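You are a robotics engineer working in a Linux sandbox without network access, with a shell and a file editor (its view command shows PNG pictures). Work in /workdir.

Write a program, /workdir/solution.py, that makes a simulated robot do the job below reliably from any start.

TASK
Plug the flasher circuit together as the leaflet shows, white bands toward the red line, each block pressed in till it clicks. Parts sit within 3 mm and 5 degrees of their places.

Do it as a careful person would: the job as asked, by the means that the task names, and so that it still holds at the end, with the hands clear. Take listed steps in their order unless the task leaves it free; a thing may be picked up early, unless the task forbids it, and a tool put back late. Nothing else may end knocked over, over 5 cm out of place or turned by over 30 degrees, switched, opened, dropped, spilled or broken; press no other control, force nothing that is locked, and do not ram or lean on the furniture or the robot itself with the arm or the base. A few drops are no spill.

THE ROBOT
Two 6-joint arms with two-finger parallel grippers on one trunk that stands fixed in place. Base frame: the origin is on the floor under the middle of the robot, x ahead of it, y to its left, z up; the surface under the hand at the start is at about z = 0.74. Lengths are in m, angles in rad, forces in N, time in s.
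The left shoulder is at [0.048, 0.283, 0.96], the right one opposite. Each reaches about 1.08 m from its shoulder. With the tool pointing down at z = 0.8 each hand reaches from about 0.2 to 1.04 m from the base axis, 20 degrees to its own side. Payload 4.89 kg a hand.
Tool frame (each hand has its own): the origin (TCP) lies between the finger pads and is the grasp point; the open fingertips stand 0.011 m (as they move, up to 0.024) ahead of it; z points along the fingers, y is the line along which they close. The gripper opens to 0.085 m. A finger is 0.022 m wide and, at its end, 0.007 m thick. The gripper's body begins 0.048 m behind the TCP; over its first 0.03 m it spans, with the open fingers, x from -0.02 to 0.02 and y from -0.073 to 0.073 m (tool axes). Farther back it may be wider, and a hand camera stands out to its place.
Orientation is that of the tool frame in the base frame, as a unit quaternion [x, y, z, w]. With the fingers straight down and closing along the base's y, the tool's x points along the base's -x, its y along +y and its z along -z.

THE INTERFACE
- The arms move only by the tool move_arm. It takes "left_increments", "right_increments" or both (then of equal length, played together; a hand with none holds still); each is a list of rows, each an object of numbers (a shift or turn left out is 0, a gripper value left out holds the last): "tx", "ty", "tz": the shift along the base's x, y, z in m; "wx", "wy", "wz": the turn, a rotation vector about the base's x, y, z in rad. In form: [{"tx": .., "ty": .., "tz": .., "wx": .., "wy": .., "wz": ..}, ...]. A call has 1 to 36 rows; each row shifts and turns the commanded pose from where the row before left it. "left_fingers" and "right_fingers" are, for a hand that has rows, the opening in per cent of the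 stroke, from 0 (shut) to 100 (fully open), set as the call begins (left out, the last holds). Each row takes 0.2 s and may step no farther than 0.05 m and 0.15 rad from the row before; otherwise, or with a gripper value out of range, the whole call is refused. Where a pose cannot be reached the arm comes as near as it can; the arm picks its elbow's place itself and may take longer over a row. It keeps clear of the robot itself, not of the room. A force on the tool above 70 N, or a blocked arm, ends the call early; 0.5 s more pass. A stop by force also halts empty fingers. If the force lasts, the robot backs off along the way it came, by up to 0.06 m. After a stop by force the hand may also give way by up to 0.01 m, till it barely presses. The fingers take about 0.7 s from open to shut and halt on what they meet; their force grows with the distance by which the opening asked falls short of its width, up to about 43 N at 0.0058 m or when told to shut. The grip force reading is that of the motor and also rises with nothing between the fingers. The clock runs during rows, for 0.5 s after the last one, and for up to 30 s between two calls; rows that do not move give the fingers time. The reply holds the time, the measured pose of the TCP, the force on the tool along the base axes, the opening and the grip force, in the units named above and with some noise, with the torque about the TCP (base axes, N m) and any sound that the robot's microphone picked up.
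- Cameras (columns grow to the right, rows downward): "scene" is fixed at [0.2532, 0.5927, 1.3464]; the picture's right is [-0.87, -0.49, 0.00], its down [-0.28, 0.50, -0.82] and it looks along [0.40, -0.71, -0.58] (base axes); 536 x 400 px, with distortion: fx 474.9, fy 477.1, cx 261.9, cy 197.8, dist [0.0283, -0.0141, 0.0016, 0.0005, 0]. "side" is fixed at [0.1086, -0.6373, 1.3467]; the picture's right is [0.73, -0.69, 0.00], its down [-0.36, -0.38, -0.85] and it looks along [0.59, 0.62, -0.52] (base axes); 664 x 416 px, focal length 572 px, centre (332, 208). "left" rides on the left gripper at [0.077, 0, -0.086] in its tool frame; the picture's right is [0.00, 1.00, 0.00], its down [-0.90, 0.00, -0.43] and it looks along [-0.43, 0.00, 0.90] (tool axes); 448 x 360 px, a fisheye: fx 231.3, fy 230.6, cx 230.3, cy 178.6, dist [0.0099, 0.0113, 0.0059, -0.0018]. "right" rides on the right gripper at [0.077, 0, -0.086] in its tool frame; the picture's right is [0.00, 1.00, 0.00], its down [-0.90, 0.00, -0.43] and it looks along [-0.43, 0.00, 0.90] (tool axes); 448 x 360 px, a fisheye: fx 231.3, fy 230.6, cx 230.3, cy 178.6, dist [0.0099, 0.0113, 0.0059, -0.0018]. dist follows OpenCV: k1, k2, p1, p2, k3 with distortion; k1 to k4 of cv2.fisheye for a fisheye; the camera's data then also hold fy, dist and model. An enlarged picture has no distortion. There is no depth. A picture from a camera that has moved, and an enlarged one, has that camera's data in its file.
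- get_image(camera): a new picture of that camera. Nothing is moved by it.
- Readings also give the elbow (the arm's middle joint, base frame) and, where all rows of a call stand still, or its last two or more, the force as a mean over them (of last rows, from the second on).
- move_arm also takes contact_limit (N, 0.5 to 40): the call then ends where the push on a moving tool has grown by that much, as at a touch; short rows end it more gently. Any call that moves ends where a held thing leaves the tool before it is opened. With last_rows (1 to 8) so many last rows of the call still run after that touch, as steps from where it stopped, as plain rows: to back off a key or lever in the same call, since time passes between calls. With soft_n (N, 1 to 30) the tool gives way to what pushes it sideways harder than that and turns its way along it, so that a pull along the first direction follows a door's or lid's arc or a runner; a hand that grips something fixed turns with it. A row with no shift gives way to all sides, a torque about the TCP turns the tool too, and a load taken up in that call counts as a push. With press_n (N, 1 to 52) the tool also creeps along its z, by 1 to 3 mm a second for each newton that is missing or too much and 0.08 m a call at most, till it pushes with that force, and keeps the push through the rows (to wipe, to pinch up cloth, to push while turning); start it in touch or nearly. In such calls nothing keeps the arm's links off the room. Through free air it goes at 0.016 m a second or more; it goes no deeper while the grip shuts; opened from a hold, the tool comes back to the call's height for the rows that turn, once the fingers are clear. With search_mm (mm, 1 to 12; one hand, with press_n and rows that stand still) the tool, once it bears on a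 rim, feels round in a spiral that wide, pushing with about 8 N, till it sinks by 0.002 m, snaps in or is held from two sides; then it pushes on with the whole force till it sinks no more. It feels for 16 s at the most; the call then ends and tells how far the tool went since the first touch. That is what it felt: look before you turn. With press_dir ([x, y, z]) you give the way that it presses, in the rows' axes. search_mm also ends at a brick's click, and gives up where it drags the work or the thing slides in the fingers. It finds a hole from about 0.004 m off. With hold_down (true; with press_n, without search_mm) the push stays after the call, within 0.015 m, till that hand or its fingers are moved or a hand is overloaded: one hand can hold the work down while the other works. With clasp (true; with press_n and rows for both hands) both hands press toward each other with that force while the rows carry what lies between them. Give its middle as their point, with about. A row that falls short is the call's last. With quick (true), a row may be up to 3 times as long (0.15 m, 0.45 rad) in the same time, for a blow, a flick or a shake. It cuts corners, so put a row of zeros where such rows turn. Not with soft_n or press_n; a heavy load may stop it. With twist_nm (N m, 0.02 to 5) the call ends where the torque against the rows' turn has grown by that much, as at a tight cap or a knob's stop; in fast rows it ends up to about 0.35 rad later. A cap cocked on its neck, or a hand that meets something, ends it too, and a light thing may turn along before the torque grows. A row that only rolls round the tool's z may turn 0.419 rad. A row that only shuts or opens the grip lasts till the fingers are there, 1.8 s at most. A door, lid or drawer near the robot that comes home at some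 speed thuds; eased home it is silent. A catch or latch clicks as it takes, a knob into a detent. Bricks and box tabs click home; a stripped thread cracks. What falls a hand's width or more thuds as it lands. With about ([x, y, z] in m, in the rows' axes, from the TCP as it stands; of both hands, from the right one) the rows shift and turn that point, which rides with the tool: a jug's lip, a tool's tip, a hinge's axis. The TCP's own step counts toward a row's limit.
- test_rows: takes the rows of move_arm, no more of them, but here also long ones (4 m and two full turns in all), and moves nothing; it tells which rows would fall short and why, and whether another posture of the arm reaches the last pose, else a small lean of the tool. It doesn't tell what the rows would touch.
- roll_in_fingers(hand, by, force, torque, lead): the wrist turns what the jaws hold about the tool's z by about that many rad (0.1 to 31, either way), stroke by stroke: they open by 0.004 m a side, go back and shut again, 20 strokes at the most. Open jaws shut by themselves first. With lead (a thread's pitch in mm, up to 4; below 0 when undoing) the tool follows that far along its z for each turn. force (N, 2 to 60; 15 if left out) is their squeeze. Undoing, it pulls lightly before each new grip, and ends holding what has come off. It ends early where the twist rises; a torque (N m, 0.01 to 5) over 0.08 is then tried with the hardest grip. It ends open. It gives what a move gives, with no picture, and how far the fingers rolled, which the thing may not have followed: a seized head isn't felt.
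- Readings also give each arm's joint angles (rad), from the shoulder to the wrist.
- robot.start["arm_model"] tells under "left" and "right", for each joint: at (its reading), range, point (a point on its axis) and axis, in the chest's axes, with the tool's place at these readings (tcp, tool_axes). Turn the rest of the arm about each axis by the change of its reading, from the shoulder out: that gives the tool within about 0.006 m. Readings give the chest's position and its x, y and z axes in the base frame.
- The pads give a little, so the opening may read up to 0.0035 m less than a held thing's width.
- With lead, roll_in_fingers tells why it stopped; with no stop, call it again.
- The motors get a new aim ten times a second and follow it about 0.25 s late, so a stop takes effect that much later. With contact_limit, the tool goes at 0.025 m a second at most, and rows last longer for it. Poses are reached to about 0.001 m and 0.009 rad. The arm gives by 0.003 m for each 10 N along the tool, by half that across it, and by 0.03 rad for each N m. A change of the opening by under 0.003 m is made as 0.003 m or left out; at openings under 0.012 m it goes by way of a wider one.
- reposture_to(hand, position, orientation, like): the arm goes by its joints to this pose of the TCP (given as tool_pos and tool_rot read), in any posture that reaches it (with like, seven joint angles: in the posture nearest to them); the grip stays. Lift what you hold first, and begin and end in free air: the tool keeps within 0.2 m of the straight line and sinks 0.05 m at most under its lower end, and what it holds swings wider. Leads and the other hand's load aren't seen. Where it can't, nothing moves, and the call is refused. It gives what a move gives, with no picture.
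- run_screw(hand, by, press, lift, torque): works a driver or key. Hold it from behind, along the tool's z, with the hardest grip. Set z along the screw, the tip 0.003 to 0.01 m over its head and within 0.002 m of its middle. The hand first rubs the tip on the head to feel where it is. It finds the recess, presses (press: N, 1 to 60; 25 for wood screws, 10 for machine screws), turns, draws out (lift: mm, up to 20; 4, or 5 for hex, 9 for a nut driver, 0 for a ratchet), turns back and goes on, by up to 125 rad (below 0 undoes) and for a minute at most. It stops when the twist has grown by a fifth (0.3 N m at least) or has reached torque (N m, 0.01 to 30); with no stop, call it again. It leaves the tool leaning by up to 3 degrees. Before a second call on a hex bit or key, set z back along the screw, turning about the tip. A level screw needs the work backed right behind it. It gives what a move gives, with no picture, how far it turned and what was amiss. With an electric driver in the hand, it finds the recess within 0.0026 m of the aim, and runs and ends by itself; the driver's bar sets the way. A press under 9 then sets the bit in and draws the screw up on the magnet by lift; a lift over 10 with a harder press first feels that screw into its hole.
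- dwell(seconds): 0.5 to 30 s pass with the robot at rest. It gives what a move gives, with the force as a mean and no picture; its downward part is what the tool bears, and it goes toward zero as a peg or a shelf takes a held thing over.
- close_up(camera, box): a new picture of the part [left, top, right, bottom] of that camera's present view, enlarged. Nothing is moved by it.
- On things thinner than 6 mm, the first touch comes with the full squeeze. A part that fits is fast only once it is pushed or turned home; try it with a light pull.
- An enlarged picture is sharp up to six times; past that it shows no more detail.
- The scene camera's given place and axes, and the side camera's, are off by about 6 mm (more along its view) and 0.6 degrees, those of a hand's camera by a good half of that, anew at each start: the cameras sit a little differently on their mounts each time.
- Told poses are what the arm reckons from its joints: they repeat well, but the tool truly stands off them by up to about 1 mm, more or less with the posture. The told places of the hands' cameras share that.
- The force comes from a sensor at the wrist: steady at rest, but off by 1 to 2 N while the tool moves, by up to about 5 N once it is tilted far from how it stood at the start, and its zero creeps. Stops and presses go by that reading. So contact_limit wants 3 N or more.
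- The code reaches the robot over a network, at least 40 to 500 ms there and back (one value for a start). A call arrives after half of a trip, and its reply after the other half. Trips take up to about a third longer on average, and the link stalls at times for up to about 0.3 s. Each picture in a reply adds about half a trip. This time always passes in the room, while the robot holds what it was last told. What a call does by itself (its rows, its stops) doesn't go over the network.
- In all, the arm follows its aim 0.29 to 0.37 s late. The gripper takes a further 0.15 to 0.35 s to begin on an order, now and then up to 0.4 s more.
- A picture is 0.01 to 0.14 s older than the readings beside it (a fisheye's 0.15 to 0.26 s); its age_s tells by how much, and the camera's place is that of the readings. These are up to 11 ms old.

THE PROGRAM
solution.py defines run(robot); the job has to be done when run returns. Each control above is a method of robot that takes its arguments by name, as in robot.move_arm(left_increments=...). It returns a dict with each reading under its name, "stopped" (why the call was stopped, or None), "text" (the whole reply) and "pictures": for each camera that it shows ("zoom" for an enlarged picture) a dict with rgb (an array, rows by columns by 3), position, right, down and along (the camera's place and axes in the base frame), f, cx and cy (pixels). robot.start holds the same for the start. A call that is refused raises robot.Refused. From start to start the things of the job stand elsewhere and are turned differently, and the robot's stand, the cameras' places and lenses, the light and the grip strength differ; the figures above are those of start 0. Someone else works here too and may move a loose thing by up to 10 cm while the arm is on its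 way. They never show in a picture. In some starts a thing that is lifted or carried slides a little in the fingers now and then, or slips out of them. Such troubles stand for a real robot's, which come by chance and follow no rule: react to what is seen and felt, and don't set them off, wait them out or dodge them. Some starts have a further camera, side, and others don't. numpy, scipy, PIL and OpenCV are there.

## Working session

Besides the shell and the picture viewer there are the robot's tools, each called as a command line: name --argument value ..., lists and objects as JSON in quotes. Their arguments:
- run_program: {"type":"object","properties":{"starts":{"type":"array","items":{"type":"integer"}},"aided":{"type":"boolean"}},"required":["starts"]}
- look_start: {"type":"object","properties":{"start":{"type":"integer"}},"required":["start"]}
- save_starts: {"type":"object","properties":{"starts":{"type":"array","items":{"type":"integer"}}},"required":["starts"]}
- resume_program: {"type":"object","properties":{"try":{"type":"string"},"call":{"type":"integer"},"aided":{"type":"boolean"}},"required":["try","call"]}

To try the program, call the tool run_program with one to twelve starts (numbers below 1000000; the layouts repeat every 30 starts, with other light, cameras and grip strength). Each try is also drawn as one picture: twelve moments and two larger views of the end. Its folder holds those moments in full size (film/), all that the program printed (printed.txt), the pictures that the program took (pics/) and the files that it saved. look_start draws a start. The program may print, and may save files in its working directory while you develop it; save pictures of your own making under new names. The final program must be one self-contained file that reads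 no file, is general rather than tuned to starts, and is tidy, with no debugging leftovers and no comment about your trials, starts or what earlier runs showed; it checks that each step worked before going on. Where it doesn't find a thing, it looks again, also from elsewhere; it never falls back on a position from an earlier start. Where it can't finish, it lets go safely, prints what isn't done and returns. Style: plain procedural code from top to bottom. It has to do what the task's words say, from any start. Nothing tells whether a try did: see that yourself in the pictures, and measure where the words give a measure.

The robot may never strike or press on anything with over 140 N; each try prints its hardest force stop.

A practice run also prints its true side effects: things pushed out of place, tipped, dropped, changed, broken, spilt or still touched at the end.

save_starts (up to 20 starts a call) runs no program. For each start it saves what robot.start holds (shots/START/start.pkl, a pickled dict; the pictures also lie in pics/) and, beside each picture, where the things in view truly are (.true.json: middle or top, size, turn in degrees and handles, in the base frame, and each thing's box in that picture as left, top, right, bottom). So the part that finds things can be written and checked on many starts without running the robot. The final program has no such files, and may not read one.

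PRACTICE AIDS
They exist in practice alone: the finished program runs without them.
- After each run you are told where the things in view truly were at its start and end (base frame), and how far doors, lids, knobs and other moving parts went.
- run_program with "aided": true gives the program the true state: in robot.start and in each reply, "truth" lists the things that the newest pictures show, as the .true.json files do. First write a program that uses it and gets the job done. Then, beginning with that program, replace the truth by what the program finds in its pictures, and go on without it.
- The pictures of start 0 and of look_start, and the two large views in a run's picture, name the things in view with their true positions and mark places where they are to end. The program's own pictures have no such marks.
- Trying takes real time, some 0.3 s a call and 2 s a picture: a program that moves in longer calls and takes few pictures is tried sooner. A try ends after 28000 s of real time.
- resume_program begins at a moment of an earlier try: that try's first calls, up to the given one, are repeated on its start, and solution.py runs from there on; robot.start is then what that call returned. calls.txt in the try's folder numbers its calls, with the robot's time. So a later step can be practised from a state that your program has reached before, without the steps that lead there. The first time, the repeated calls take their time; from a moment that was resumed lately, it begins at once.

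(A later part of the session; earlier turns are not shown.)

View /workdir/v/show.png

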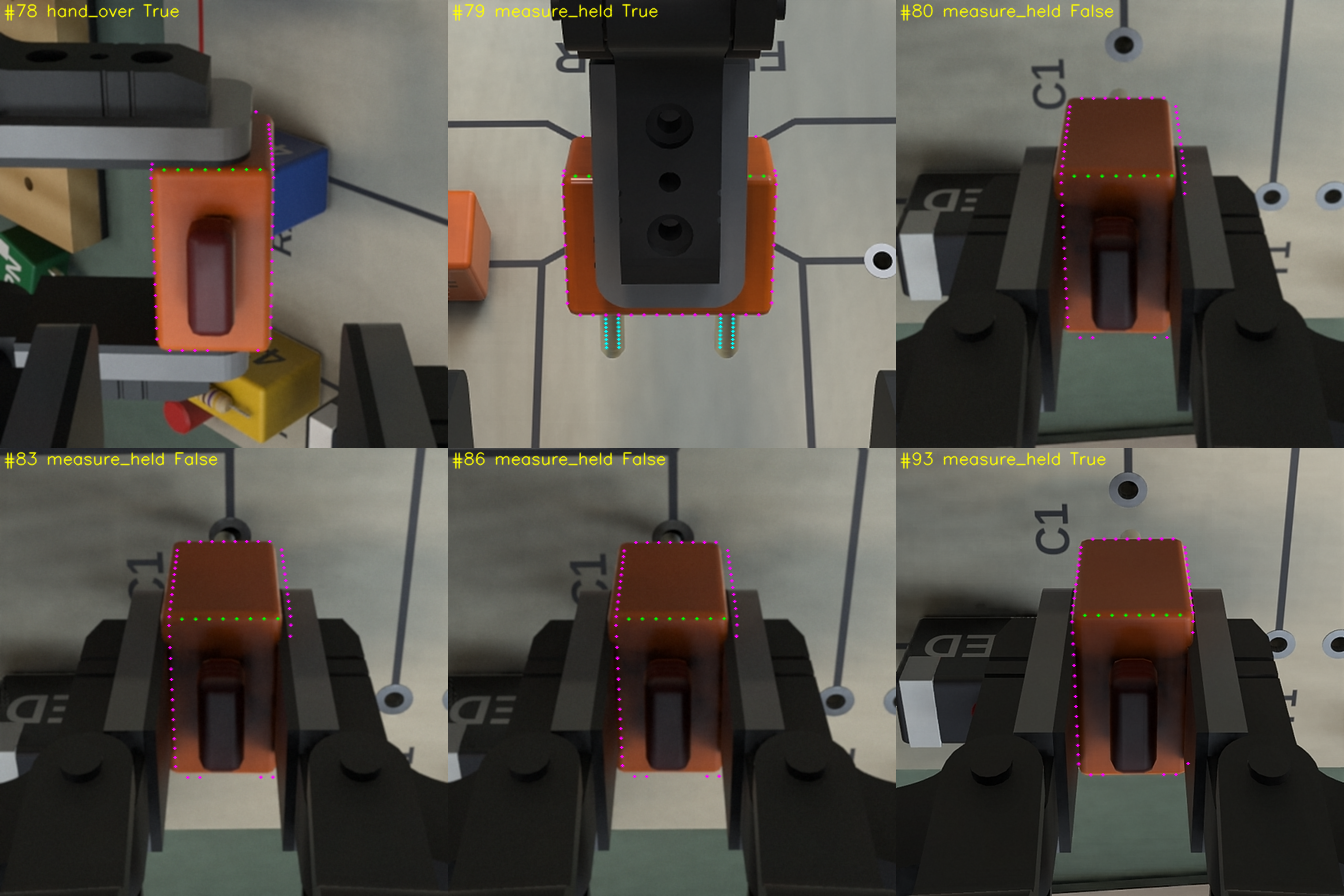

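```bash
cd /workdir && wc -l src/*.py dev/*.py && cat src/10_base.py
```

```text
   445 src/10_base.py
    79 src/20_calib.py
   231 src/30_blocks.py
   187 src/40_survey.py
   146 src/50_plan.py
   247 src/60_handle.py
    50 src/70_main.py
    21 dev/collect.py
    54 dev/common.py
    17 dev/drag.py
    37 dev/lib0.py
    10 dev/mont.py
     7 dev/show.py
    24 dev/t1.py
    28 dev/t10.py
    18 dev/t11.py
    19 dev/t12.py
     9 dev/t13.py
    12 dev/t14.py
    13 dev/t15.py
     7 dev/t16.py
    24 dev/t17.py
    16 dev/t18.py
    12 dev/t2.py
    28 dev/t3.py
    17 dev/t4.py
     5 dev/t5.py
    28 dev/t6.py
    20 dev/t7.py
    13 dev/t8.py
    36 dev/t9.py
    10 dev/tile.py
    53 dev/trace.py
  1923 total
"""Plugs the flasher circuit together with two hands.

A block that lies on its side is picked up by its ends and passed to the other
hand, which takes it from the top and presses it into its socket. Everything is
located with the hand cameras, which are first calibrated on the panel's print.
A pose is a 4 x 4 matrix in the base frame; lengths are in metres.
"""
import functools
import itertools

import cv2
import numpy as np
from scipy.optimize import least_squares
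from scipy.spatial.transform import Rotation

MM = 0.001
HANDS = ("left", "right")
OTHER = {"left": "right", "right": "left"}
SIDE = {"left": 1.0, "right": -1.0}
UP = np.array([0.0, 0.0, 1.0])
DOWN = np.diag([-1.0, 1.0, -1.0])
STROKE = 0.085
NOMINAL_TABLE = 0.74
TRAVEL_HEIGHT = 0.13
FINGERTIP = 23.5 * MM
# Boxes round a finger: half width, inner and outer face from the pad, near and far end from the tip.
FINGER = np.array([[11, 0, 7.5, 0, 38], [7.5, 7.5, 14, 6.5, 38], [20, 0, 34, 38, 70], [20, 10, 48, 70, 100]]) * MM
# Boxes round the wrist and the camera: middle and half sizes in the tool's frame.
WRIST = np.array([[0, 0, -175, 48, 48, 100], [70, 0, -100, 42, 28, 40]]) * MM
# The leaflet is a card that leans back from its foot.
CARD_WIDTH, CARD_HEIGHT, CARD_LEAN = 0.42, 0.31, 0.5

# Panel frame: origin in the middle of its top, y toward the red line.
PANEL_SIZE = np.array([264, 214, 24]) * MM
POSTS = np.array([[-118, 90], [-118, -92]]) * MM
TRACES = np.array(
    [[-108, 90, 90, 90], [-108, -92, 90, -92]]
    + [[s * x0, y0, s * x1, y1] for s in (-1, 1) for x0, y0, x1, y1 in (
        (90, 88, 90, 75), (30, 88, 30, 75), (90, 45, 90, 29), (30, 45, 30, -18),
        (90, -1, 90, -40), (90, -76, 90, -90), (88, -20, 72, -20), (43, -20, 32, -20),
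        (27, -22, 4, -35.6), (-4, -40.4, -27, -54.2), (32, -56, 85, -56))]) * MM
# The leaflet's steps in their order: kind of block, and name, x, y and turn of its sockets.
LEAFLET = (
    ("blue", (("R2", -30, 60, 90), ("R3", 30, 60, 90))),
    ("yellow", (("R1", -90, 60, 90), ("R4", 90, 60, 90))),
    ("lamp", (("D1", -90, 14, 90), ("D2", 90, 14, 90))),
    ("capacitor", (("C1", -57.5, -20, 0), ("C2", 57.5, -20, 0))),
    ("transistor", (("T1", -90, -58, 90), ("T2", 90, -58, 90))),
)

# Block frame: origin in the middle of the body, x toward the white band, pins along -z.
HALF_WIDTH, HALF_HEIGHT, PIN_LENGTH, PIN_RADIUS, BEVEL = np.array([9, 12, 12, 1.6, 1.2]) * MM
KINDS = ("blue", "yellow", "lamp", "capacitor", "transistor", "purple")
BANDED = ("lamp", "transistor")
HALF_LENGTH = {kind: (19 if kind == "transistor" else 16) * MM for kind in KINDS}
PINS = {kind: np.array([13, 2, -13] if kind == "transistor" else [9.5, -9.5]) * MM for kind in KINDS}
# The white band: its two edges from the block's end, and how far it reaches down the sides.
BAND = np.array([9, 2, 8]) * MM
# The part on a block's top: its x, half length, half width and height.
PARTS = {kind: np.array([0, 6, 2.5, 5]) * MM for kind in KINDS}
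PARTS.update(lamp=np.array([-4, 3, 3, 10]) * MM, capacitor=np.array([0, 9, 3, 7]) * MM,
             transistor=np.array([-4, 3.5, 3.5, 6]) * MM)
HOLDER_SIZE = np.array([152, 128, 17]) * MM
# Hue, its tolerance and least saturation. A lamp is known by its red part.
COLOURS = {"blue": (222, 17, 0.32), "yellow": (47, 12, 0.42), "lamp": (358, 13, 0.5), "capacitor": (17, 11, 0.4),
           "transistor": (149, 21, 0.26), "purple": (295, 52, 0.2), "red": (352, 16, 0.25), "wood": (32, 10, 0.17)}
# Brightness and two colour differences, weighted so that shadows count for less than paint.
CONTRAST = np.array([[0.33, 0.33, 0.33], [1.0, -1.0, 0.0], [0.5, 0.5, -1.0]])
# Sorts of edge on a block with their weights, and the feature maps that follow the eight of edges.
OUTLINE, PIN, STRIPE, CREASE = range(4)
EDGE_WEIGHTS = np.array([1.0, 0.0, 1.5, 0.3])
PAINT, WHITE, RED = 8, 9, 10
SEARCH_WEIGHTS = np.array([1.0, 0.8, 1.0, 0.7, 0, 0, 0, 0, 0.6, 1.0, 1.0])


# ---------------------------------------------------------------- geometry

def turn(vector):
    return Rotation.from_rotvec(vector).as_matrix()


def rotvec(matrix):
    return Rotation.from_matrix(matrix[:3, :3]).as_rotvec()


def pose_of(position=(0, 0, 0), axes=np.eye(3)):
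    pose = np.eye(4)
    pose[:3, :3], pose[:3, 3] = axes, position
    return pose


def flat_pose(x, y, z, yaw):
    return pose_of((x, y, z), turn(UP * yaw))


def twist_pose(twist):
    return pose_of(twist[:3], turn(twist[3:]))


def shifted(pose, offset):
    return pose_of(pose[:3, 3] + offset, pose[:3, :3])


def yaw_of(pose):
    return np.arctan2(pose[1, 0], pose[0, 0])


def wrap(angle):
    return (angle + np.pi) % (2 * np.pi) - np.pi


def unit(vectors):
    return vectors / (np.linalg.norm(vectors, axis=-1, keepdims=True) + 1e-12)


def to_base(pose, points):
    return points @ pose[:3, :3].T + pose[:3, 3]


def to_local(pose, points):
    return (points - pose[:3, 3]) @ pose[:3, :3]


def apart(a, b):
    return np.linalg.norm(a[:3, 3] - b[:3, 3])


def grid(*axes):
    return np.stack(np.meshgrid(*axes, indexing="ij"), -1).reshape(-1, len(axes)).astype(float)


def spread(low, high, step):
    return np.linspace(low, high, int(np.ceil((high - low) / step - 1e-6)) + 1)


def tool_pose(position, yaw=0.0, tilt=(0, 0, 0)):
    """The fingers point down, turned by yaw and then leaned by the rotation vector tilt."""
    return pose_of(position, turn(tilt) @ turn(UP * yaw) @ DOWN)


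def yaw_and_tilt(pose):
    axis = np.cross(-UP, pose[:3, 2])
    tilt = unit(axis) * np.arctan2(np.linalg.norm(axis), -pose[2, 2])
    return yaw_of(turn(-tilt) @ pose[:3, :3] @ DOWN), tilt


# ---------------------------------------------------------------- arms

def arm_chain(model, joints):
    """The tool's pose in the chest's axes and its Jacobian at the given joint angles."""
    frame, axes, points = np.eye(4), [], []
    for axis, point, angle in zip(np.array(model["axis"]), np.array(model["point"]), joints - model["at"]):
        axes.append(frame[:3, :3] @ axis)
        points.append(to_base(frame, point))
        rotation = cv2.Rodrigues(axis * angle)[0]
        frame = frame @ pose_of(point - rotation @ point, rotation)
    tool = frame @ pose_of(model["tcp"], np.array(model["tool_axes"]).T)
    return tool, np.hstack([np.cross(axes, tool[:3, 3] - points), axes]).T


def solve_joints(job, hand, pose):
    """Joint angles for the pose in the arm's starting posture, or None if it is out of easy reach."""
    model = job["arm_model"][hand]
    goal = np.linalg.inv(job["chest"]) @ pose
    joints = np.array(model["at"])
    joints[6] += yaw_and_tilt(arm_chain(model, joints)[0])[0] * -job["roll_sign"][hand]
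    joints[6] += yaw_and_tilt(goal)[0] * job["roll_sign"][hand]
    for _ in range(30):
        tool, jacobian = arm_chain(model, joints)
        error = np.r_[goal[:3, 3] - tool[:3, 3], rotvec(goal[:3, :3] @ tool[:3, :3].T)]
        if np.abs(error).max() < 5e-4:
            joints[6] = wrap(joints[6])
            limits = np.array(model["range"])
            free = np.delete(np.minimum(joints - limits[:, 0], limits[:, 1] - joints), 2)
            return joints if free.min() > 0.06 and free[2] > 0.3 else None
        step = jacobian.T @ np.linalg.solve(jacobian @ jacobian.T + 1e-4 * np.eye(6), error)
        joints = joints + step * min(1.0, 0.4 / np.abs(step).max())
    return None


def tool(job, hand):
    reading = job["reading"]
    return pose_of(reading[hand + "_tool_pos"], Rotation.from_quat(reading[hand + "_tool_rot"]).as_matrix())


def width(job, hand):
    return job["reading"][hand + "_gripper_width"]


def force(job, hand):
    return np.array(job["reading"].get(hand + "_mean force") or job["reading"][hand + "_wrist_force"])


def way_to(job, hand, goal, count=None):
    """Poses from the hand's present one to the goal, with the wrist rolling the way it is free to."""
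    start = tool(job, hand)
    (yaw0, tilt0), (yaw1, tilt1) = yaw_and_tilt(start), yaw_and_tilt(goal)
    swing = wrap(yaw1 - yaw0)
    joints = solve_joints(job, hand, goal)
    if joints is not None:
        roll = (joints[6] - job["reading"][hand + "_joint angles"][6]) * job["roll_sign"][hand]
        swing += 2 * np.pi * np.round((roll - swing) / (2 * np.pi))
    if count is None:
        angle = np.hypot(swing, np.linalg.norm(tilt1 - tilt0))
        count = int(np.ceil(max(apart(start, goal) / 0.035, angle / 0.12, 1)))
    return [tool_pose(start[:3, 3] + s * (goal[:3, 3] - start[:3, 3]), yaw0 + s * swing, tilt0 + s * (tilt1 - tilt0))
            for s in np.linspace(0, 1, count + 1)]


def rows_along(poses):
    steps = [np.r_[b[:3, 3] - a[:3, 3], rotvec(b[:3, :3] @ a[:3, :3].T)] for a, b in zip(poses, poses[1:])]
    return [dict(zip(("tx", "ty", "tz", "wx", "wy", "wz"), map(float, step))) for step in steps]


def still(count):
    return [{"tx": 0.0} for _ in range(count)]


def play(job, rows, **options):
    """Plays each hand's rows together; returns why the robot stopped, or None."""
    for first in range(0, max(map(len, rows.values())), 36):
        parts = {hand + "_increments": part[first:first + 36] for hand, part in rows.items()}
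        job["reading"] = job["robot"].move_arm(**parts, **options)
        if job["reading"]["stopped"]:
            break
    return job["reading"]["stopped"]


def move(job, goals, **options):
    """Moves the hands named in goals straight to their poses; returns why they stopped, or None."""
    count = max(len(way_to(job, hand, goal)) for hand, goal in goals.items()) - 1
    rows = {hand: rows_along(way_to(job, hand, goal, count)) + still(2) for hand, goal in goals.items()}
    return play(job, rows, **options)


def set_fingers(job, hand, opening):
    play(job, {hand: still(1)}, **{hand + "_fingers": float(np.clip(100 * opening / STROKE, 0, 100))})


def backed(pose, distance):
    """The tool's pose drawn back along its fingers."""
    return pose @ pose_of((0, 0, -distance))


def travel(job, hand, goal):
    """Goes to the goal high enough to clear the blocks and far enough back to clear the leaflet."""
    level, limit = job["table"] + TRAVEL_HEIGHT, job["panel"][0, 3] + 0.09
    start, end = (shifted(pose, UP * max(level - pose[2, 3], 0)) for pose in (tool(job, hand), goal))
    near_start, near_end = (shifted(pose, (min(limit - pose[0, 3], 0), 0, 0)) for pose in (start, end))
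    route = [start, near_start, near_end, end] if apart(start, end) > 0.06 else [start, end]
    for pose in route + [goal]:
        present = tool(job, hand)
        if apart(pose, present) > 3 * MM or np.linalg.norm(rotvec(present.T @ pose)) > 0.03:
            if move(job, {hand: pose}):
                return False
    return apart(goal, tool(job, hand)) < 6 * MM


def park(job, hand):
    return travel(job, hand, tool_pose((0.5, 0.48 * SIDE[hand], job["table"] + 0.26)))


# ---------------------------------------------------------------- cameras

def project(view, points):
    local = to_local(view["pose"], points)
    x, y, z = local[..., 0], local[..., 1], local[..., 2]
    if view["fisheye"]:
        radius = np.hypot(x, y) + 1e-12
        angle = np.arctan2(radius, z)
        scale = angle * np.polyval(np.r_[view["dist"][::-1], 1.0], angle ** 2) / radius
    else:
        scale = 1 / np.maximum(z, 1e-3)
    return np.stack([view["cx"] + view["f"] * scale * x, view["cy"] + view["fy"] * scale * y], -1)


def in_picture(view, pixels, margin=2):
    rows, columns = view["rgb"].shape[:2]
    return np.all((pixels >= margin) & (pixels <= np.array([columns, rows]) - 1 - margin), -1)


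def sample(image, pixels):
    """Bilinear lookup at pixels, an array of rows by columns by 2."""
    return cv2.remap(image, pixels.astype(np.float32), None, cv2.INTER_LINEAR, borderMode=cv2.BORDER_REPLICATE)


def place_view(job, view):
    """Gives the view the tool's and the camera's pose, by the camera's told pose and the calibration."""
    calibration = job["calibration"][view["hand"]]
    view["tool"] = shifted(view["told"], -calibration["offset"]) @ np.linalg.inv(calibration["told_mount"])
    view["pose"], view["fingers"] = view["tool"] @ calibration["mount"], finger_boxes(view["tool"], view["opening"])
    return view


def make_view(job, hand, picture):
    axes = np.array([picture["right"], picture["down"], picture["along"]]).T
    fisheye = picture.get("model") == "fisheye"
    shift = 0.0 if fisheye else 0.5
    return place_view(job, {
        "hand": hand, "rgb": np.asarray(picture["rgb"], np.float32), "opening": width(job, hand),
        "told": pose_of(picture["position"], Rotation.from_matrix(axes).as_matrix()),
        "fisheye": fisheye, "dist": picture.get("dist"), "f": picture["f"], "fy": picture.get("fy", picture["f"]),
        "cx": picture["cx"] - shift, "cy": picture["cy"] - shift})


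def wide_view(job, hand):
    return make_view(job, hand, job["robot"].get_image(camera=hand)["pictures"][hand])


def close_view(job, hand, point, radius):
    """An enlarged picture of what lies within radius of the point, or None if that is out of view."""
    lens = dict(job["lens"][hand], pose=tool(job, hand) @ job["calibration"][hand]["mount"])
    middle = project(lens, point)
    if not in_picture(lens, middle, 12):
        return None
    half = max(radius * lens["f"] / np.linalg.norm(point - lens["pose"][:3, 3]), 30)
    size = lens["rgb"].shape[1::-1]
    box = np.r_[np.maximum(middle - half, 0), np.minimum(middle + half, size)]
    reply = job["robot"].close_up(camera=hand, box=[int(round(edge)) for edge in box])
    return make_view(job, hand, reply["pictures"]["zoom"])


def plan_view(view, image, origin, shape, step):
    """The image laid out on the plane z = 0 of the pose origin, rows along its x and columns along its y."""
    points = grid(np.arange(shape[0]) * step, np.arange(shape[1]) * step, [0])
    pixels = project(view, to_base(origin, points)).reshape(*shape, 2)
    return sample(image, pixels), in_picture(view, pixels)


def best_peaks(response, offsets):
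    """For each row of response, the offset of its peak (near ones preferred) and the peak's height."""
    inner = response[:, 1:-1]
    is_peak = (inner >= response[:, :-2]) & (inner > response[:, 2:])
    rating = np.where(is_peak, inner, 0) * np.exp(-0.7 * (offsets[1:-1] / offsets[-1]) ** 2)
    rows, index = np.arange(len(response)), rating.argmax(1) + 1
    before, peak, after = (response[rows, index + k] for k in (-1, 0, 1))
    fraction = np.clip(0.5 * (before - after) / np.minimum(before - 2 * peak + after, -1e-9), -0.5, 0.5)
    return offsets[index] + fraction * (offsets[1] - offsets[0]), np.where(rating.max(1) > 0, peak, 0)


def match_lines(view, pose, points, tangents, targets):
    """Pairs model points with the picture's lines on which the targets lie (all in the model's frame)."""
    pixels = project(view, to_base(pose, targets))
    along = unit(project(view, to_base(pose, targets + tangents * 1e-4)) - pixels)
    scale = np.linalg.norm(to_base(pose, targets) - view["pose"][:3, 3], axis=1) / view["f"]
    return {"view": view, "points": points, "pixels": pixels,
            "normals": along[:, ::-1] * [1, -1] * scale[:, None]}


def line_errors(match, pose, view=None):
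    pixels = project(view or match["view"], to_base(pose, match["points"]))
    return np.sum((pixels - match["pixels"]) * match["normals"], 1)


def fit_pose(matches, pose, prior, sigma, tolerance):
    """Robust fit of a pose to matched lines, drawn toward the prior by sigma (in the prior's axes)."""
    local = np.linalg.inv(prior) @ pose
    twist = np.r_[local[:3, 3], rotvec(local)]
    trust = np.concatenate([match["weights"] for match in matches])

    def errors(twist):
        return np.concatenate([line_errors(match, prior @ twist_pose(twist)) for match in matches])

    error = errors(twist)
    jacobian = np.array([(errors(twist + 1e-5 * axis) - error) / 1e-5 for axis in np.eye(6)]).T
    step, stiffness = np.zeros(6), 1 / np.square(sigma)
    for _ in range(6):
        weights = trust / (1 + ((error + jacobian @ step) / tolerance) ** 2) ** 2 / (3 * tolerance) ** 2
        normal = jacobian.T @ (weights[:, None] * jacobian) + np.diag(stiffness)
        step = -np.linalg.solve(normal, jacobian.T @ (weights * error) + stiffness * twist)
    return prior @ twist_pose(twist + step)


# ---------------------------------------------------------------- panel

def socket_seat(socket):
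    """The pose, in the panel's frame, of a block that is home in the socket."""
    _, x, y, angle = socket
    return flat_pose(x * MM, y * MM, HALF_HEIGHT, np.radians(angle))


def panel_probes():
    """Points on the printed traces and in the holes, with their tangents and half widths."""
    points, tangents, halves = [], [], []
    for x0, y0, x1, y1 in TRACES:
        a, b = np.array([x0, y0, 0]), np.array([x1, y1, 0])
        for s in spread(0, np.linalg.norm(b - a), 4 * MM):
            points.append(a + s * unit(b - a)), tangents.append(unit(b - a)), halves.append(0.8 * MM)
    for kind, sockets in LEAFLET:
        for socket, pin, tangent in itertools.product(sockets, PINS[kind], np.eye(3)[:2]):
            points.append(to_base(socket_seat(socket), np.array([pin, 0, -HALF_HEIGHT])))
            tangents.append(tangent), halves.append(2.1 * MM)
    return np.array(points), np.array(tangents), np.array(halves)


def match_panel(view, pose, reach, covers):
    """Finds the panel's dark traces and holes within reach of where the pose puts them."""
    points, tangents, halves = panel_probes()
    across = np.cross(UP, tangents)
    offsets = np.linspace(-reach, reach, 31)
    blur = max(0.3 * MM * view["f"] / apart(view["pose"], pose), 0.6)
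    shade = cv2.GaussianBlur(np.log(view["rgb"][..., 1] + 12), (0, 0), blur)

    def shade_at(multiple, extra=0.0):
        distance = offsets + (halves * multiple + extra)[:, None]
        return sample(shade, project(view, to_base(pose, points[:, None] + distance[..., None] * across[:, None])))

    gap = max(0.6 * MM, apart(view["pose"], pose) / view["f"])
    left, right = shade_at(-1, -gap) - shade_at(-0.6), shade_at(1, gap) - shade_at(0.6)
    found, height = best_peaks((left + right) / 2 - 0.25 * np.abs(left - right), offsets)
    match = match_lines(view, pose, points, tangents, points + found[:, None] * across)
    match["weights"] = in_sight(view, to_base(pose, points), covers) * np.clip((height - 0.04) / 0.1, 0, 1)
    return match


def refine_panel(view, pose, reach=6 * MM, covers=()):
    """Fits the panel to one picture; returns its pose, how many probes agree with it, and their match."""
    prior = flat_pose(*pose[:3, 3], yaw_of(pose))
    for reach in (reach, reach, 3 * MM, 2 * MM, 1.2 * MM):
        match = match_panel(view, pose, reach, covers)
        pose = fit_pose([match], pose, prior, [0.02, 0.02, 0.006, 0.005, 0.005, 0.1], reach / 4)
    match["weights"] = match["weights"] * (np.abs(line_errors(match, pose)) < 0.35 * MM)
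    return pose, match["weights"].sum(), match


def search_panel(view, height):
    """Looks for the panel's print anywhere on the table; returns its pose or None."""
    step, half = 2 * MM, 75
    origin = flat_pose(0.25, -0.5, height, 0)
    shade, valid = plan_view(view, np.log(view["rgb"][..., 1] + 12), origin, (800, 1000), step / 2)
    ridges = np.minimum(cv2.morphologyEx(shade, cv2.MORPH_BLACKHAT, np.ones((7, 7))), 0.3) * valid
    ridges = cv2.resize(ridges, None, fx=0.5, fy=0.5, interpolation=cv2.INTER_AREA)
    ridges = cv2.GaussianBlur(ridges, (0, 0), 1.0) - cv2.GaussianBlur(ridges, (0, 0), 4.0)
    guesses = []
    for yaw in np.radians(np.arange(0, 360, 3)):
        pattern = np.zeros((2 * half + 1, 2 * half + 1), np.float32)
        for trace in TRACES:
            ends = trace.reshape(2, 2) @ turn(UP * yaw)[:2, :2].T / step + half
            cv2.line(pattern, *(tuple(map(int, end[::-1] * 16)) for end in ends), 1.0, 1, cv2.LINE_8, 4)
        _, score, _, (column, row) = cv2.minMaxLoc(cv2.matchTemplate(ridges, pattern, cv2.TM_CCORR))
        guesses.append((score / pattern.sum(), yaw, (row + half) * step, (column + half) * step))
    fits = [refine_panel(view, origin @ flat_pose(x, y, 0, yaw + flip))
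            for _, yaw, x, y in sorted(guesses)[-4:] for flip in (0, np.pi)]
    pose, agreeing, _ = max(fits, key=lambda fit: fit[1])
    return pose if agreeing > 110 else None
```

```bash
cd /workdir && cat src/20_calib.py src/30_blocks.py
```

```text
def start_job(robot):
    start = robot.start
    job = {"robot": robot, "reading": start, "arm_model": start["arm_model"], "table": NOMINAL_TABLE,
           "chest": pose_of(start["chest position"], np.array(start["chest axes"]).T),
           "panel": flat_pose(0.65, 0, NOMINAL_TABLE + PANEL_SIZE[2], 0), "holders": [], "blocks": [], "plugged": {},
           "calibration": {}, "lens": {}, "roll_sign": {}, "white": {}, "surveys": 0}
    for hand in HANDS:
        job["roll_sign"][hand] = np.sign(job["arm_model"][hand]["axis"][6][2])
        job["calibration"][hand] = {"offset": np.zeros(3), "told_mount": np.eye(4), "mount": np.eye(4)}
        job["lens"][hand] = wide_view(job, hand)
        mount = np.linalg.inv(tool(job, hand)) @ job["lens"][hand]["told"]
        job["calibration"][hand].update(told_mount=mount, mount=mount)
    return job


def find_panel(job, hands=HANDS):
    """Looks for the panel from above the middle of the table, then from further places."""
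    for (x, y), hand in itertools.product(((0.62, 0.02), (0.68, 0.15), (0.55, -0.1)), hands):
        park(job, OTHER[hand])
        move(job, {hand: shifted(tool(job, hand), UP * (job["table"] + 0.31 - tool(job, hand)[2, 3]))})
        move(job, {hand: tool_pose((x, y * SIDE[hand], job["table"] + 0.31))})
        pose = search_panel(wide_view(job, hand), job["table"] + PANEL_SIZE[2])
        if pose is not None:
            job["panel"] = flat_pose(*pose[:2, 3], job["panel"][2, 3], yaw_of(pose))
            return True
    return False


def aim_camera(job, hand, point, distance, yaw=0.0, tilt=(0, 0, 0)):
    """The tool pose at which the point lies a little above the middle of the hand's picture."""
    pose = tool_pose((0, 0, 0), yaw, tilt)
    sight = to_base(pose @ job["calibration"][hand]["mount"], distance * unit(np.array([0, -0.2, 1])))
    return shifted(pose, point - sight)


def panel_white(view, panel):
    """The colour in which this camera sees the panel, which is the reference for all other colours."""
    pixels = project(view, to_base(panel, grid(spread(-0.1, 0.1, 0.01), spread(-0.08, 0.08, 0.01), [0])))
    colours = sample(view["rgb"], pixels[None])[0][in_picture(view, pixels)]
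    return np.median(colours / colours.mean(1, keepdims=True).clip(1), 0)


def solve_calibration(job, hand, views, tools):
    """Finds where the camera sits on the hand from views of the panel; returns the panel and the misfit."""
    calibration = job["calibration"][hand]
    axes = Rotation.from_matrix([t[:3, :3].T @ v["told"][:3, :3] for t, v in zip(tools, views)]).mean().as_matrix()
    system = np.vstack([np.c_[t[:3, :3], np.eye(3)] for t in tools] + [0.2 * np.eye(6)[3:]])
    gaps = np.concatenate([v["told"][:3, 3] - t[:3, 3] for t, v in zip(tools, views)] + [np.zeros(3)])
    solution = np.linalg.lstsq(system, gaps, rcond=None)[0]
    calibration.update(told_mount=pose_of(solution[:3], axes), offset=solution[3:])
    fits = [refine_panel(place_view(job, view), job["panel"], 10 * MM) for view in views]
    if min(agreeing for _, agreeing, _ in fits) < 150:
        return None, np.inf

    def errors(x):
        mount, panel = calibration["told_mount"] @ twist_pose(x[:6]), flat_pose(*x[6:])
        return np.concatenate([match["weights"] * line_errors(match, panel, dict(view, pose=view["tool"] @ mount))
                               for view, (_, _, match) in zip(views, fits)])

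    fit = least_squares(errors, np.r_[np.zeros(6), job["panel"][:3, 3], yaw_of(job["panel"])], x_scale=MM)
    calibration["mount"] = calibration["told_mount"] @ twist_pose(fit.x[:6])
    return flat_pose(*fit.x[6:]), np.sqrt(np.mean(fit.fun ** 2))


def calibrate(job, hand):
    side, middle = SIDE[hand], job["panel"][:3, 3]
    park(job, OTHER[hand])
    views, tools = [], []
    for yaw, lean_x, lean_y in ((0, 0, 0), (0, 0, -0.3), (-1.4, 0, 0), (0, -0.65, 0), (1.4, -0.65, 0), (1.4, 0, 0)):
        pose = aim_camera(job, hand, middle, 0.25, yaw * side, (lean_x * side, lean_y, 0))
        if solve_joints(job, hand, pose) is not None and not move(job, {hand: pose}):
            views.append(close_view(job, hand, middle, 0.11))
            tools.append(tool(job, hand))
    panel, misfit = solve_calibration(job, hand, views, tools) if len(views) >= 4 else (None, np.inf)
    if misfit > 0.5 * MM:
        return False
    job["panel"], job["table"] = panel, panel[2, 3] - PANEL_SIZE[2]
    job["white"][hand] = panel_white(place_view(job, views[0]), panel)
    return True
# ---------------------------------------------------------------- recognising blocks

def box_distance(box, points):
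    """Signed distance of the points from a box, given as its pose and its half sizes."""
    gaps = np.abs(to_local(box[0], points)) - box[1]
    return np.linalg.norm(np.maximum(gaps, 0), axis=-1) + np.minimum(gaps.max(-1), 0)


def hidden_by(box, eye, points):
    """Which of the points the box hides from the eye."""
    start, ray = to_local(box[0], points), (eye - points) @ box[0][:3, :3]
    ray = np.where(np.abs(ray) < 1e-9, 1e-9, ray)
    a, b = (-box[1] - start) / ray, (box[1] - start) / ray
    enter, leave = np.minimum(a, b).max(-1), np.maximum(a, b).min(-1)
    return (enter < leave) & (leave > 0) & (enter < 1)


def part_box(kind):
    """The electronic part on top of a block, as a box in the block's frame."""
    x, half_x, half_y, height = PARTS[kind]
    return pose_of((x, 0, HALF_HEIGHT + height / 2)), np.array([half_x, half_y, height / 2])


def body_half(kind):
    return np.array([HALF_LENGTH[kind], HALF_WIDTH, HALF_HEIGHT])


def block_boxes(kind, pose):
    """Boxes round the body, the pins and the part of a block."""
    pins = pose_of((0, 0, -HALF_HEIGHT - PIN_LENGTH / 2)), np.array([PINS[kind][0] + PIN_RADIUS, PIN_RADIUS, PIN_LENGTH / 2])
    return [(pose @ local, half) for local, half in ((np.eye(4), body_half(kind)), pins, part_box(kind))]


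def box_points(boxes, step):
    return np.concatenate([to_base(pose, grid(*(spread(-h, h, step) for h in half))) for pose, half in boxes])


def finger_boxes(pose, opening):
    """Boxes round both fingers of a tool at that pose."""
    return [(pose @ pose_of((0, side * (opening + inner + outer) / 2, FINGERTIP - (near + far) / 2)),
             np.array([half, (outer - inner) / 2, (far - near) / 2]))
            for half, inner, outer, near, far in FINGER for side in (-1, 1)]


def in_sight(view, points, covers=()):
    """Which of the points lie in the picture, hidden neither by the hand's own fingers nor by the covers."""
    seen = in_picture(view, project(view, points), 6)
    for cover in (*view["fingers"], *covers):
        seen &= ~hidden_by(cover, view["pose"][:3, 3], points)
    return seen


@functools.cache
def block_edges(kind):
    """Rows of point, tangent, two bounding normals, radius and sort along a block's edges."""
    rows, half, axes = [], body_half(kind), np.eye(3)
    x, y, z = axes
    for along, s1, s2 in itertools.product(range(3), (-1, 1), (-1, 1)):
        n1, n2 = s1 * axes[(along + 1) % 3], s2 * axes[(along + 2) % 3]
        for s in spread(-half[along] + 2 * MM, half[along] - 2 * MM, 2 * MM):
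            rows.append(np.r_[(n1 + n2) * (half - BEVEL) + s * axes[along], axes[along], n1, n2, BEVEL, OUTLINE])
    for pin, depth, side in itertools.product(PINS[kind], spread(2 * MM, 10.5 * MM, 0.8 * MM), (-1, 1)):
        rows.append(np.r_[pin, 0, -HALF_HEIGHT - depth, side * z, np.zeros(6), 0.65 * PIN_RADIUS, PIN])
    if kind in BANDED:
        inner, outer, foot = half[0] - BAND[0], half[0] - BAND[1], HALF_HEIGHT - BAND[2]
        for edge, s in itertools.product((inner, outer), spread(-7 * MM, 7 * MM, 2 * MM)):
            rows.append(np.r_[edge, s, HALF_HEIGHT, y, z, z, 0, STRIPE])
        for side, s in itertools.product((-1, 1), (0.2, 0.4, 0.6, 0.8)):
            rows.append(np.r_[inner, side * HALF_WIDTH, foot + s * BAND[2], z, side * y, side * y, 0, STRIPE])
            rows.append(np.r_[inner + s * (outer - inner), side * HALF_WIDTH, foot, x, side * y, side * y, 0, STRIPE])
    return np.array(rows)


def visible_edges(kind, pose, view, covers):
    """The block's edges that the view shows, as points, tangents, normals and sorts."""
    rows, eye = block_edges(kind), to_local(pose, view["pose"][:3, 3])
    core, tangents, n1, n2 = rows[:, :12].reshape(-1, 4, 3).transpose(1, 0, 2)
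    radius, sorts, sight = rows[:, 12:13], rows[:, 13].astype(int), unit(eye - core)
    facing = (np.sum(n1 * sight, 1) > 0.08).astype(int) + (np.sum(n2 * sight, 1) > 0.08)
    normals = unit(np.cross(tangents, sight))
    normals *= np.where(np.sum(normals * (n1 + n2), 1) < 0, -1, 1)[:, None]
    sorts = np.where((sorts == OUTLINE) & (facing == 2), CREASE, sorts)
    points = core + radius * np.where((sorts == CREASE)[:, None], unit(n1 + n2), normals)
    seen = np.where(sorts == PIN, ~hidden_by((np.eye(4), body_half(kind)), eye, points), facing > 0)
    seen &= ~hidden_by(part_box(kind), eye, points) & (np.abs(np.sum(tangents * sight, 1)) < 0.93)
    seen &= in_sight(view, to_base(pose, points), covers)
    return points[seen], tangents[seen], normals[seen], sorts[seen]


def match_edges(view, pose, points, tangents, normals, reach):
    """Finds a model's edges within reach of where the pose puts them."""
    offsets, pixel = np.linspace(-reach, reach, 25), apart(view["pose"], pose) / view["f"]
    blur = max(0.08 * reach / pixel, 0.7)
    image = cv2.GaussianBlur(view["rgb"], (0, 0), blur)
    lines = points[:, None] + offsets[:, None] * normals[:, None]
    profile = np.mean([sample(image, project(view, to_base(pose, lines + s * tangents[:, None])))
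                       for s in (-0.6 * MM, 0, 0.6 * MM)], 0)
    slope = np.linalg.norm(np.gradient(profile, offsets, axis=1) @ CONTRAST.T, axis=-1)
    found, height = best_peaks(slope * np.hypot(blur * pixel, 0.15 * MM) / (profile.mean((1, 2)) + 20)[:, None], offsets)
    match = match_lines(view, pose, points, tangents, points + found[:, None] * normals)
    match["weights"] = np.clip((height - 0.02) / 0.08, 0, 1)
    return match


def match_block(kind, pose, view, covers, reach):
    points, tangents, normals, sorts = visible_edges(kind, pose, view, covers)
    if len(points) < 10:
        return None
    match = match_edges(view, pose, points, tangents, normals, reach)
    return dict(match, sorts=sorts, weights=match["weights"] * EDGE_WEIGHTS[sorts])


def refine_block(kind, prior, views, covers, sigma):
    """Fits a block's edges to the views."""
    pose = prior
    for reach in np.array([2.5, 1.5, 1.0, 0.8]) * MM:
        matches = [match for view in views if (match := match_block(kind, pose, view, covers, reach))]
        if not matches:
            break
        pose = fit_pose(matches, pose, prior, sigma, reach / 4)
    return pose


def colour_map(job, view, name):
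    """How well each pixel has the named colour, from 0 to 1."""
    image = cv2.GaussianBlur(view["rgb"] / job["white"][view["hand"]], (0, 0), 0.7) + 6
    hue, saturation, _ = cv2.split(cv2.cvtColor(image.astype(np.float32), cv2.COLOR_RGB2HSV))
    middle, tolerance, least = COLOURS[name]
    return np.clip((tolerance - np.abs((hue - middle + 180) % 360 - 180)) / 3, 0, 1) * np.clip((saturation - least) / 0.06, 0, 1)


def feature_maps(job, kind, view, point):
    """Maps of edges in eight directions, paint, white and red; returns them and their scale."""
    scale = min(np.linalg.norm(point - view["pose"][:3, 3]) / view["f"] / (0.5 * MM), 1.0)
    images = view["rgb"] / job["white"][view["hand"]], colour_map(job, view, kind), colour_map(job, view, "red")
    small, colour, red = (cv2.resize(image, None, fx=scale, fy=scale, interpolation=cv2.INTER_AREA) for image in images)
    dy, dx = np.gradient(cv2.GaussianBlur(np.log(small + 20), (0, 0), 0.6) @ CONTRAST.T, axis=(0, 1))
    edges = np.array([np.linalg.norm(dx * np.cos(a) + dy * np.sin(a), axis=-1) for a in np.arange(8) * np.pi / 8])
    edges = np.tanh(np.maximum(edges - 0.7 * np.roll(edges, 4, 0), 0) / 0.1)
    edges = [cv2.GaussianBlur(cv2.dilate(edge, np.ones((2, 2))), (0, 0), 0.8) for edge in edges]
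    light = small.min(-1) / cv2.blur(small.min(-1) + 5, (61, 61))
    neutral = np.clip((small.min(-1) / (small.max(-1) + 1) - 0.6) / 0.1, 0, 1)
    paint = np.clip((0.9 - light) / 0.3, 0, 1) * (1 - colour) if kind == "lamp" else colour
    return np.array(edges + [paint, neutral * np.clip((light - 0.9) / 0.4, 0, 1), red], np.float32), scale


@functools.cache
def block_patches(kind):
    """Rows of point, normal and feature map for spots on a block's faces, away from the lettering."""
    half, rows = body_half(kind), []
    for axis, side in itertools.product(range(3), (-1, 1)):
        ranges = [spread(2 * MM - h, h - 2 * MM, 3.5 * MM) for h in half]
        ranges[axis] = [side * half[axis]]
        for point in grid(*ranges):
            from_end, from_top = half[0] - point[0], half[2] - point[2]
            on_band = kind in BANDED and axis > 0 and from_end < BAND[0] + MM and from_top < BAND[2] + MM
            if not on_band and not (axis == 1 and abs(point[2]) < 6 * MM) and not (axis == 2 and abs(point[1]) < 4 * MM):
                rows.append(np.r_[point, side * np.eye(3)[axis], PAINT])
    if kind in BANDED:
        along = half[0] - spread(BAND[1] + MM, BAND[0] - MM, 1.7 * MM)
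        rows += [np.r_[point, UP, WHITE] for point in grid(along, spread(-7 * MM, 7 * MM, 2.5 * MM), half[2:])]
        for point in grid(along, [-half[1], half[1]], half[2] - spread(MM, BAND[2] - MM, 1.5 * MM)):
            rows.append(np.r_[point, 0, np.sign(point[1]), 0, WHITE])
    if kind in ("lamp", "capacitor"):
        middle, size = part_box(kind)
        for point in grid(np.linspace(-0.6, 0.6, 5), [-0.4, 0.4], [-0.3, 0.1, 0.5]) * size:
            rows.append(np.r_[to_base(middle, point), 0, 0, 0, RED])
    return np.array(rows)


def read_features(kind, pose, view, features, covers, shifts=np.zeros((1, 3))):
    """What the maps hold at the block's visible points, for each shift of the pose; also each point's sort."""
    (maps, scale), eye = features, view["pose"][:3, 3]
    points, tangents, _, sorts = visible_edges(kind, pose, view, covers)
    along = project(view, to_base(pose, points + tangents * 1e-4)) - project(view, to_base(pose, points))
    directions = np.round(np.arctan2(along[:, 1], along[:, 0]) / (np.pi / 8) + 4).astype(int) % 8
    patches = block_patches(kind)
    spots, local_eye = patches[:, :3], to_local(pose, eye)
    seen = np.where(patches[:, 6] == RED, ~hidden_by((np.eye(4), body_half(kind)), local_eye, spots),
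                    (np.sum(patches[:, 3:6] * unit(local_eye - spots), 1) > 0.25) & ~hidden_by(part_box(kind), local_eye, spots))
    seen &= in_sight(view, to_base(pose, spots), covers)
    layers = np.r_[directions, patches[seen, 6].astype(int)]
    pixels = project(view, to_base(pose, np.r_[points, spots[seen]]))
    moves = project(view, pose[:3, 3] + shifts) - project(view, pose[:3, 3])
    cells = ((pixels + moves[:, None] + 0.5) * scale).astype(int).clip(0, np.array(maps.shape[:0:-1]) - 1)
    return maps[layers, cells[..., 1], cells[..., 0]], np.r_[sorts, layers[len(sorts):]]


def best_guesses(kind, poses, view, features, covers, shifts, count=6):
    """The poses that fit the view best, each moved by its best shift; near twins are left out."""
    rated, chosen = [], []
    for pose in poses:
        values, sorts = read_features(kind, pose, view, features, covers, shifts)
        scores = (values - 0.3) @ SEARCH_WEIGHTS[sorts]
        rated.append((scores.max(), shifted(pose, shifts[scores.argmax()])))
    for _, pose in sorted(rated, key=lambda pair: -pair[0]):
        if all(apart(pose, other) > 4 * MM or np.linalg.norm(rotvec(other.T @ pose)) > 0.25 for other in chosen):
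            chosen.append(pose)
        if len(chosen) == count:
            break
    return chosen


def judge_block(kind, pose, view, features, covers):
    """A score for comparing poses, and whether the view truly shows such a block there."""
    match = match_block(kind, pose, view, covers, 0.8 * MM)
    if match is None:
        return 0.0, False
    hits = np.sum(match["weights"] * np.exp(-(line_errors(match, pose) / (0.4 * MM)) ** 2))
    most = EDGE_WEIGHTS[match["sorts"]].sum()
    values, sorts = (np.ravel(part) for part in read_features(kind, pose, view, features, covers))
    score = hits - 0.35 * most + (values - 0.3) @ (SEARCH_WEIGHTS[sorts] * ((sorts == PIN) | (sorts >= PAINT)))
    colour = values[sorts == (RED if kind == "lamp" else PAINT)]
    STATS[:] = [score, hits, hits / most, colour.mean() if len(colour) else -1, values[sorts == PIN].mean() if (sorts == PIN).any() else -1]
    return score, score > 12 and hits > max(15, 0.45 * most) and (len(colour) == 0 or colour.mean() > 0.15)


def fit_block(job, kind, views, poses, shifts, sigma, covers=()):
    """The pose, near one of those given, that suits the views best, if the first shows such a block; else None."""
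    features = [feature_maps(job, kind, view, poses[0][:3, 3]) for view in views]
    fits = []
    for guess in best_guesses(kind, poses, views[0], features[0], covers, shifts):
        pose = refine_block(kind, guess, views, covers, sigma(guess))
        scores, sure = zip(*(judge_block(kind, pose, *pair, covers) for pair in zip(views, features)))
        fits.append((sum(scores), sure[0], pose))
    _, sure, pose = max(fits, key=lambda fit: fit[0])
    judge_block(kind, pose, views[0], features[0], covers); LAST[:] = [pose, sorted(f[0] for f in fits)[::-1]]
    return pose if sure else None


STATS, LAST = [], []
```

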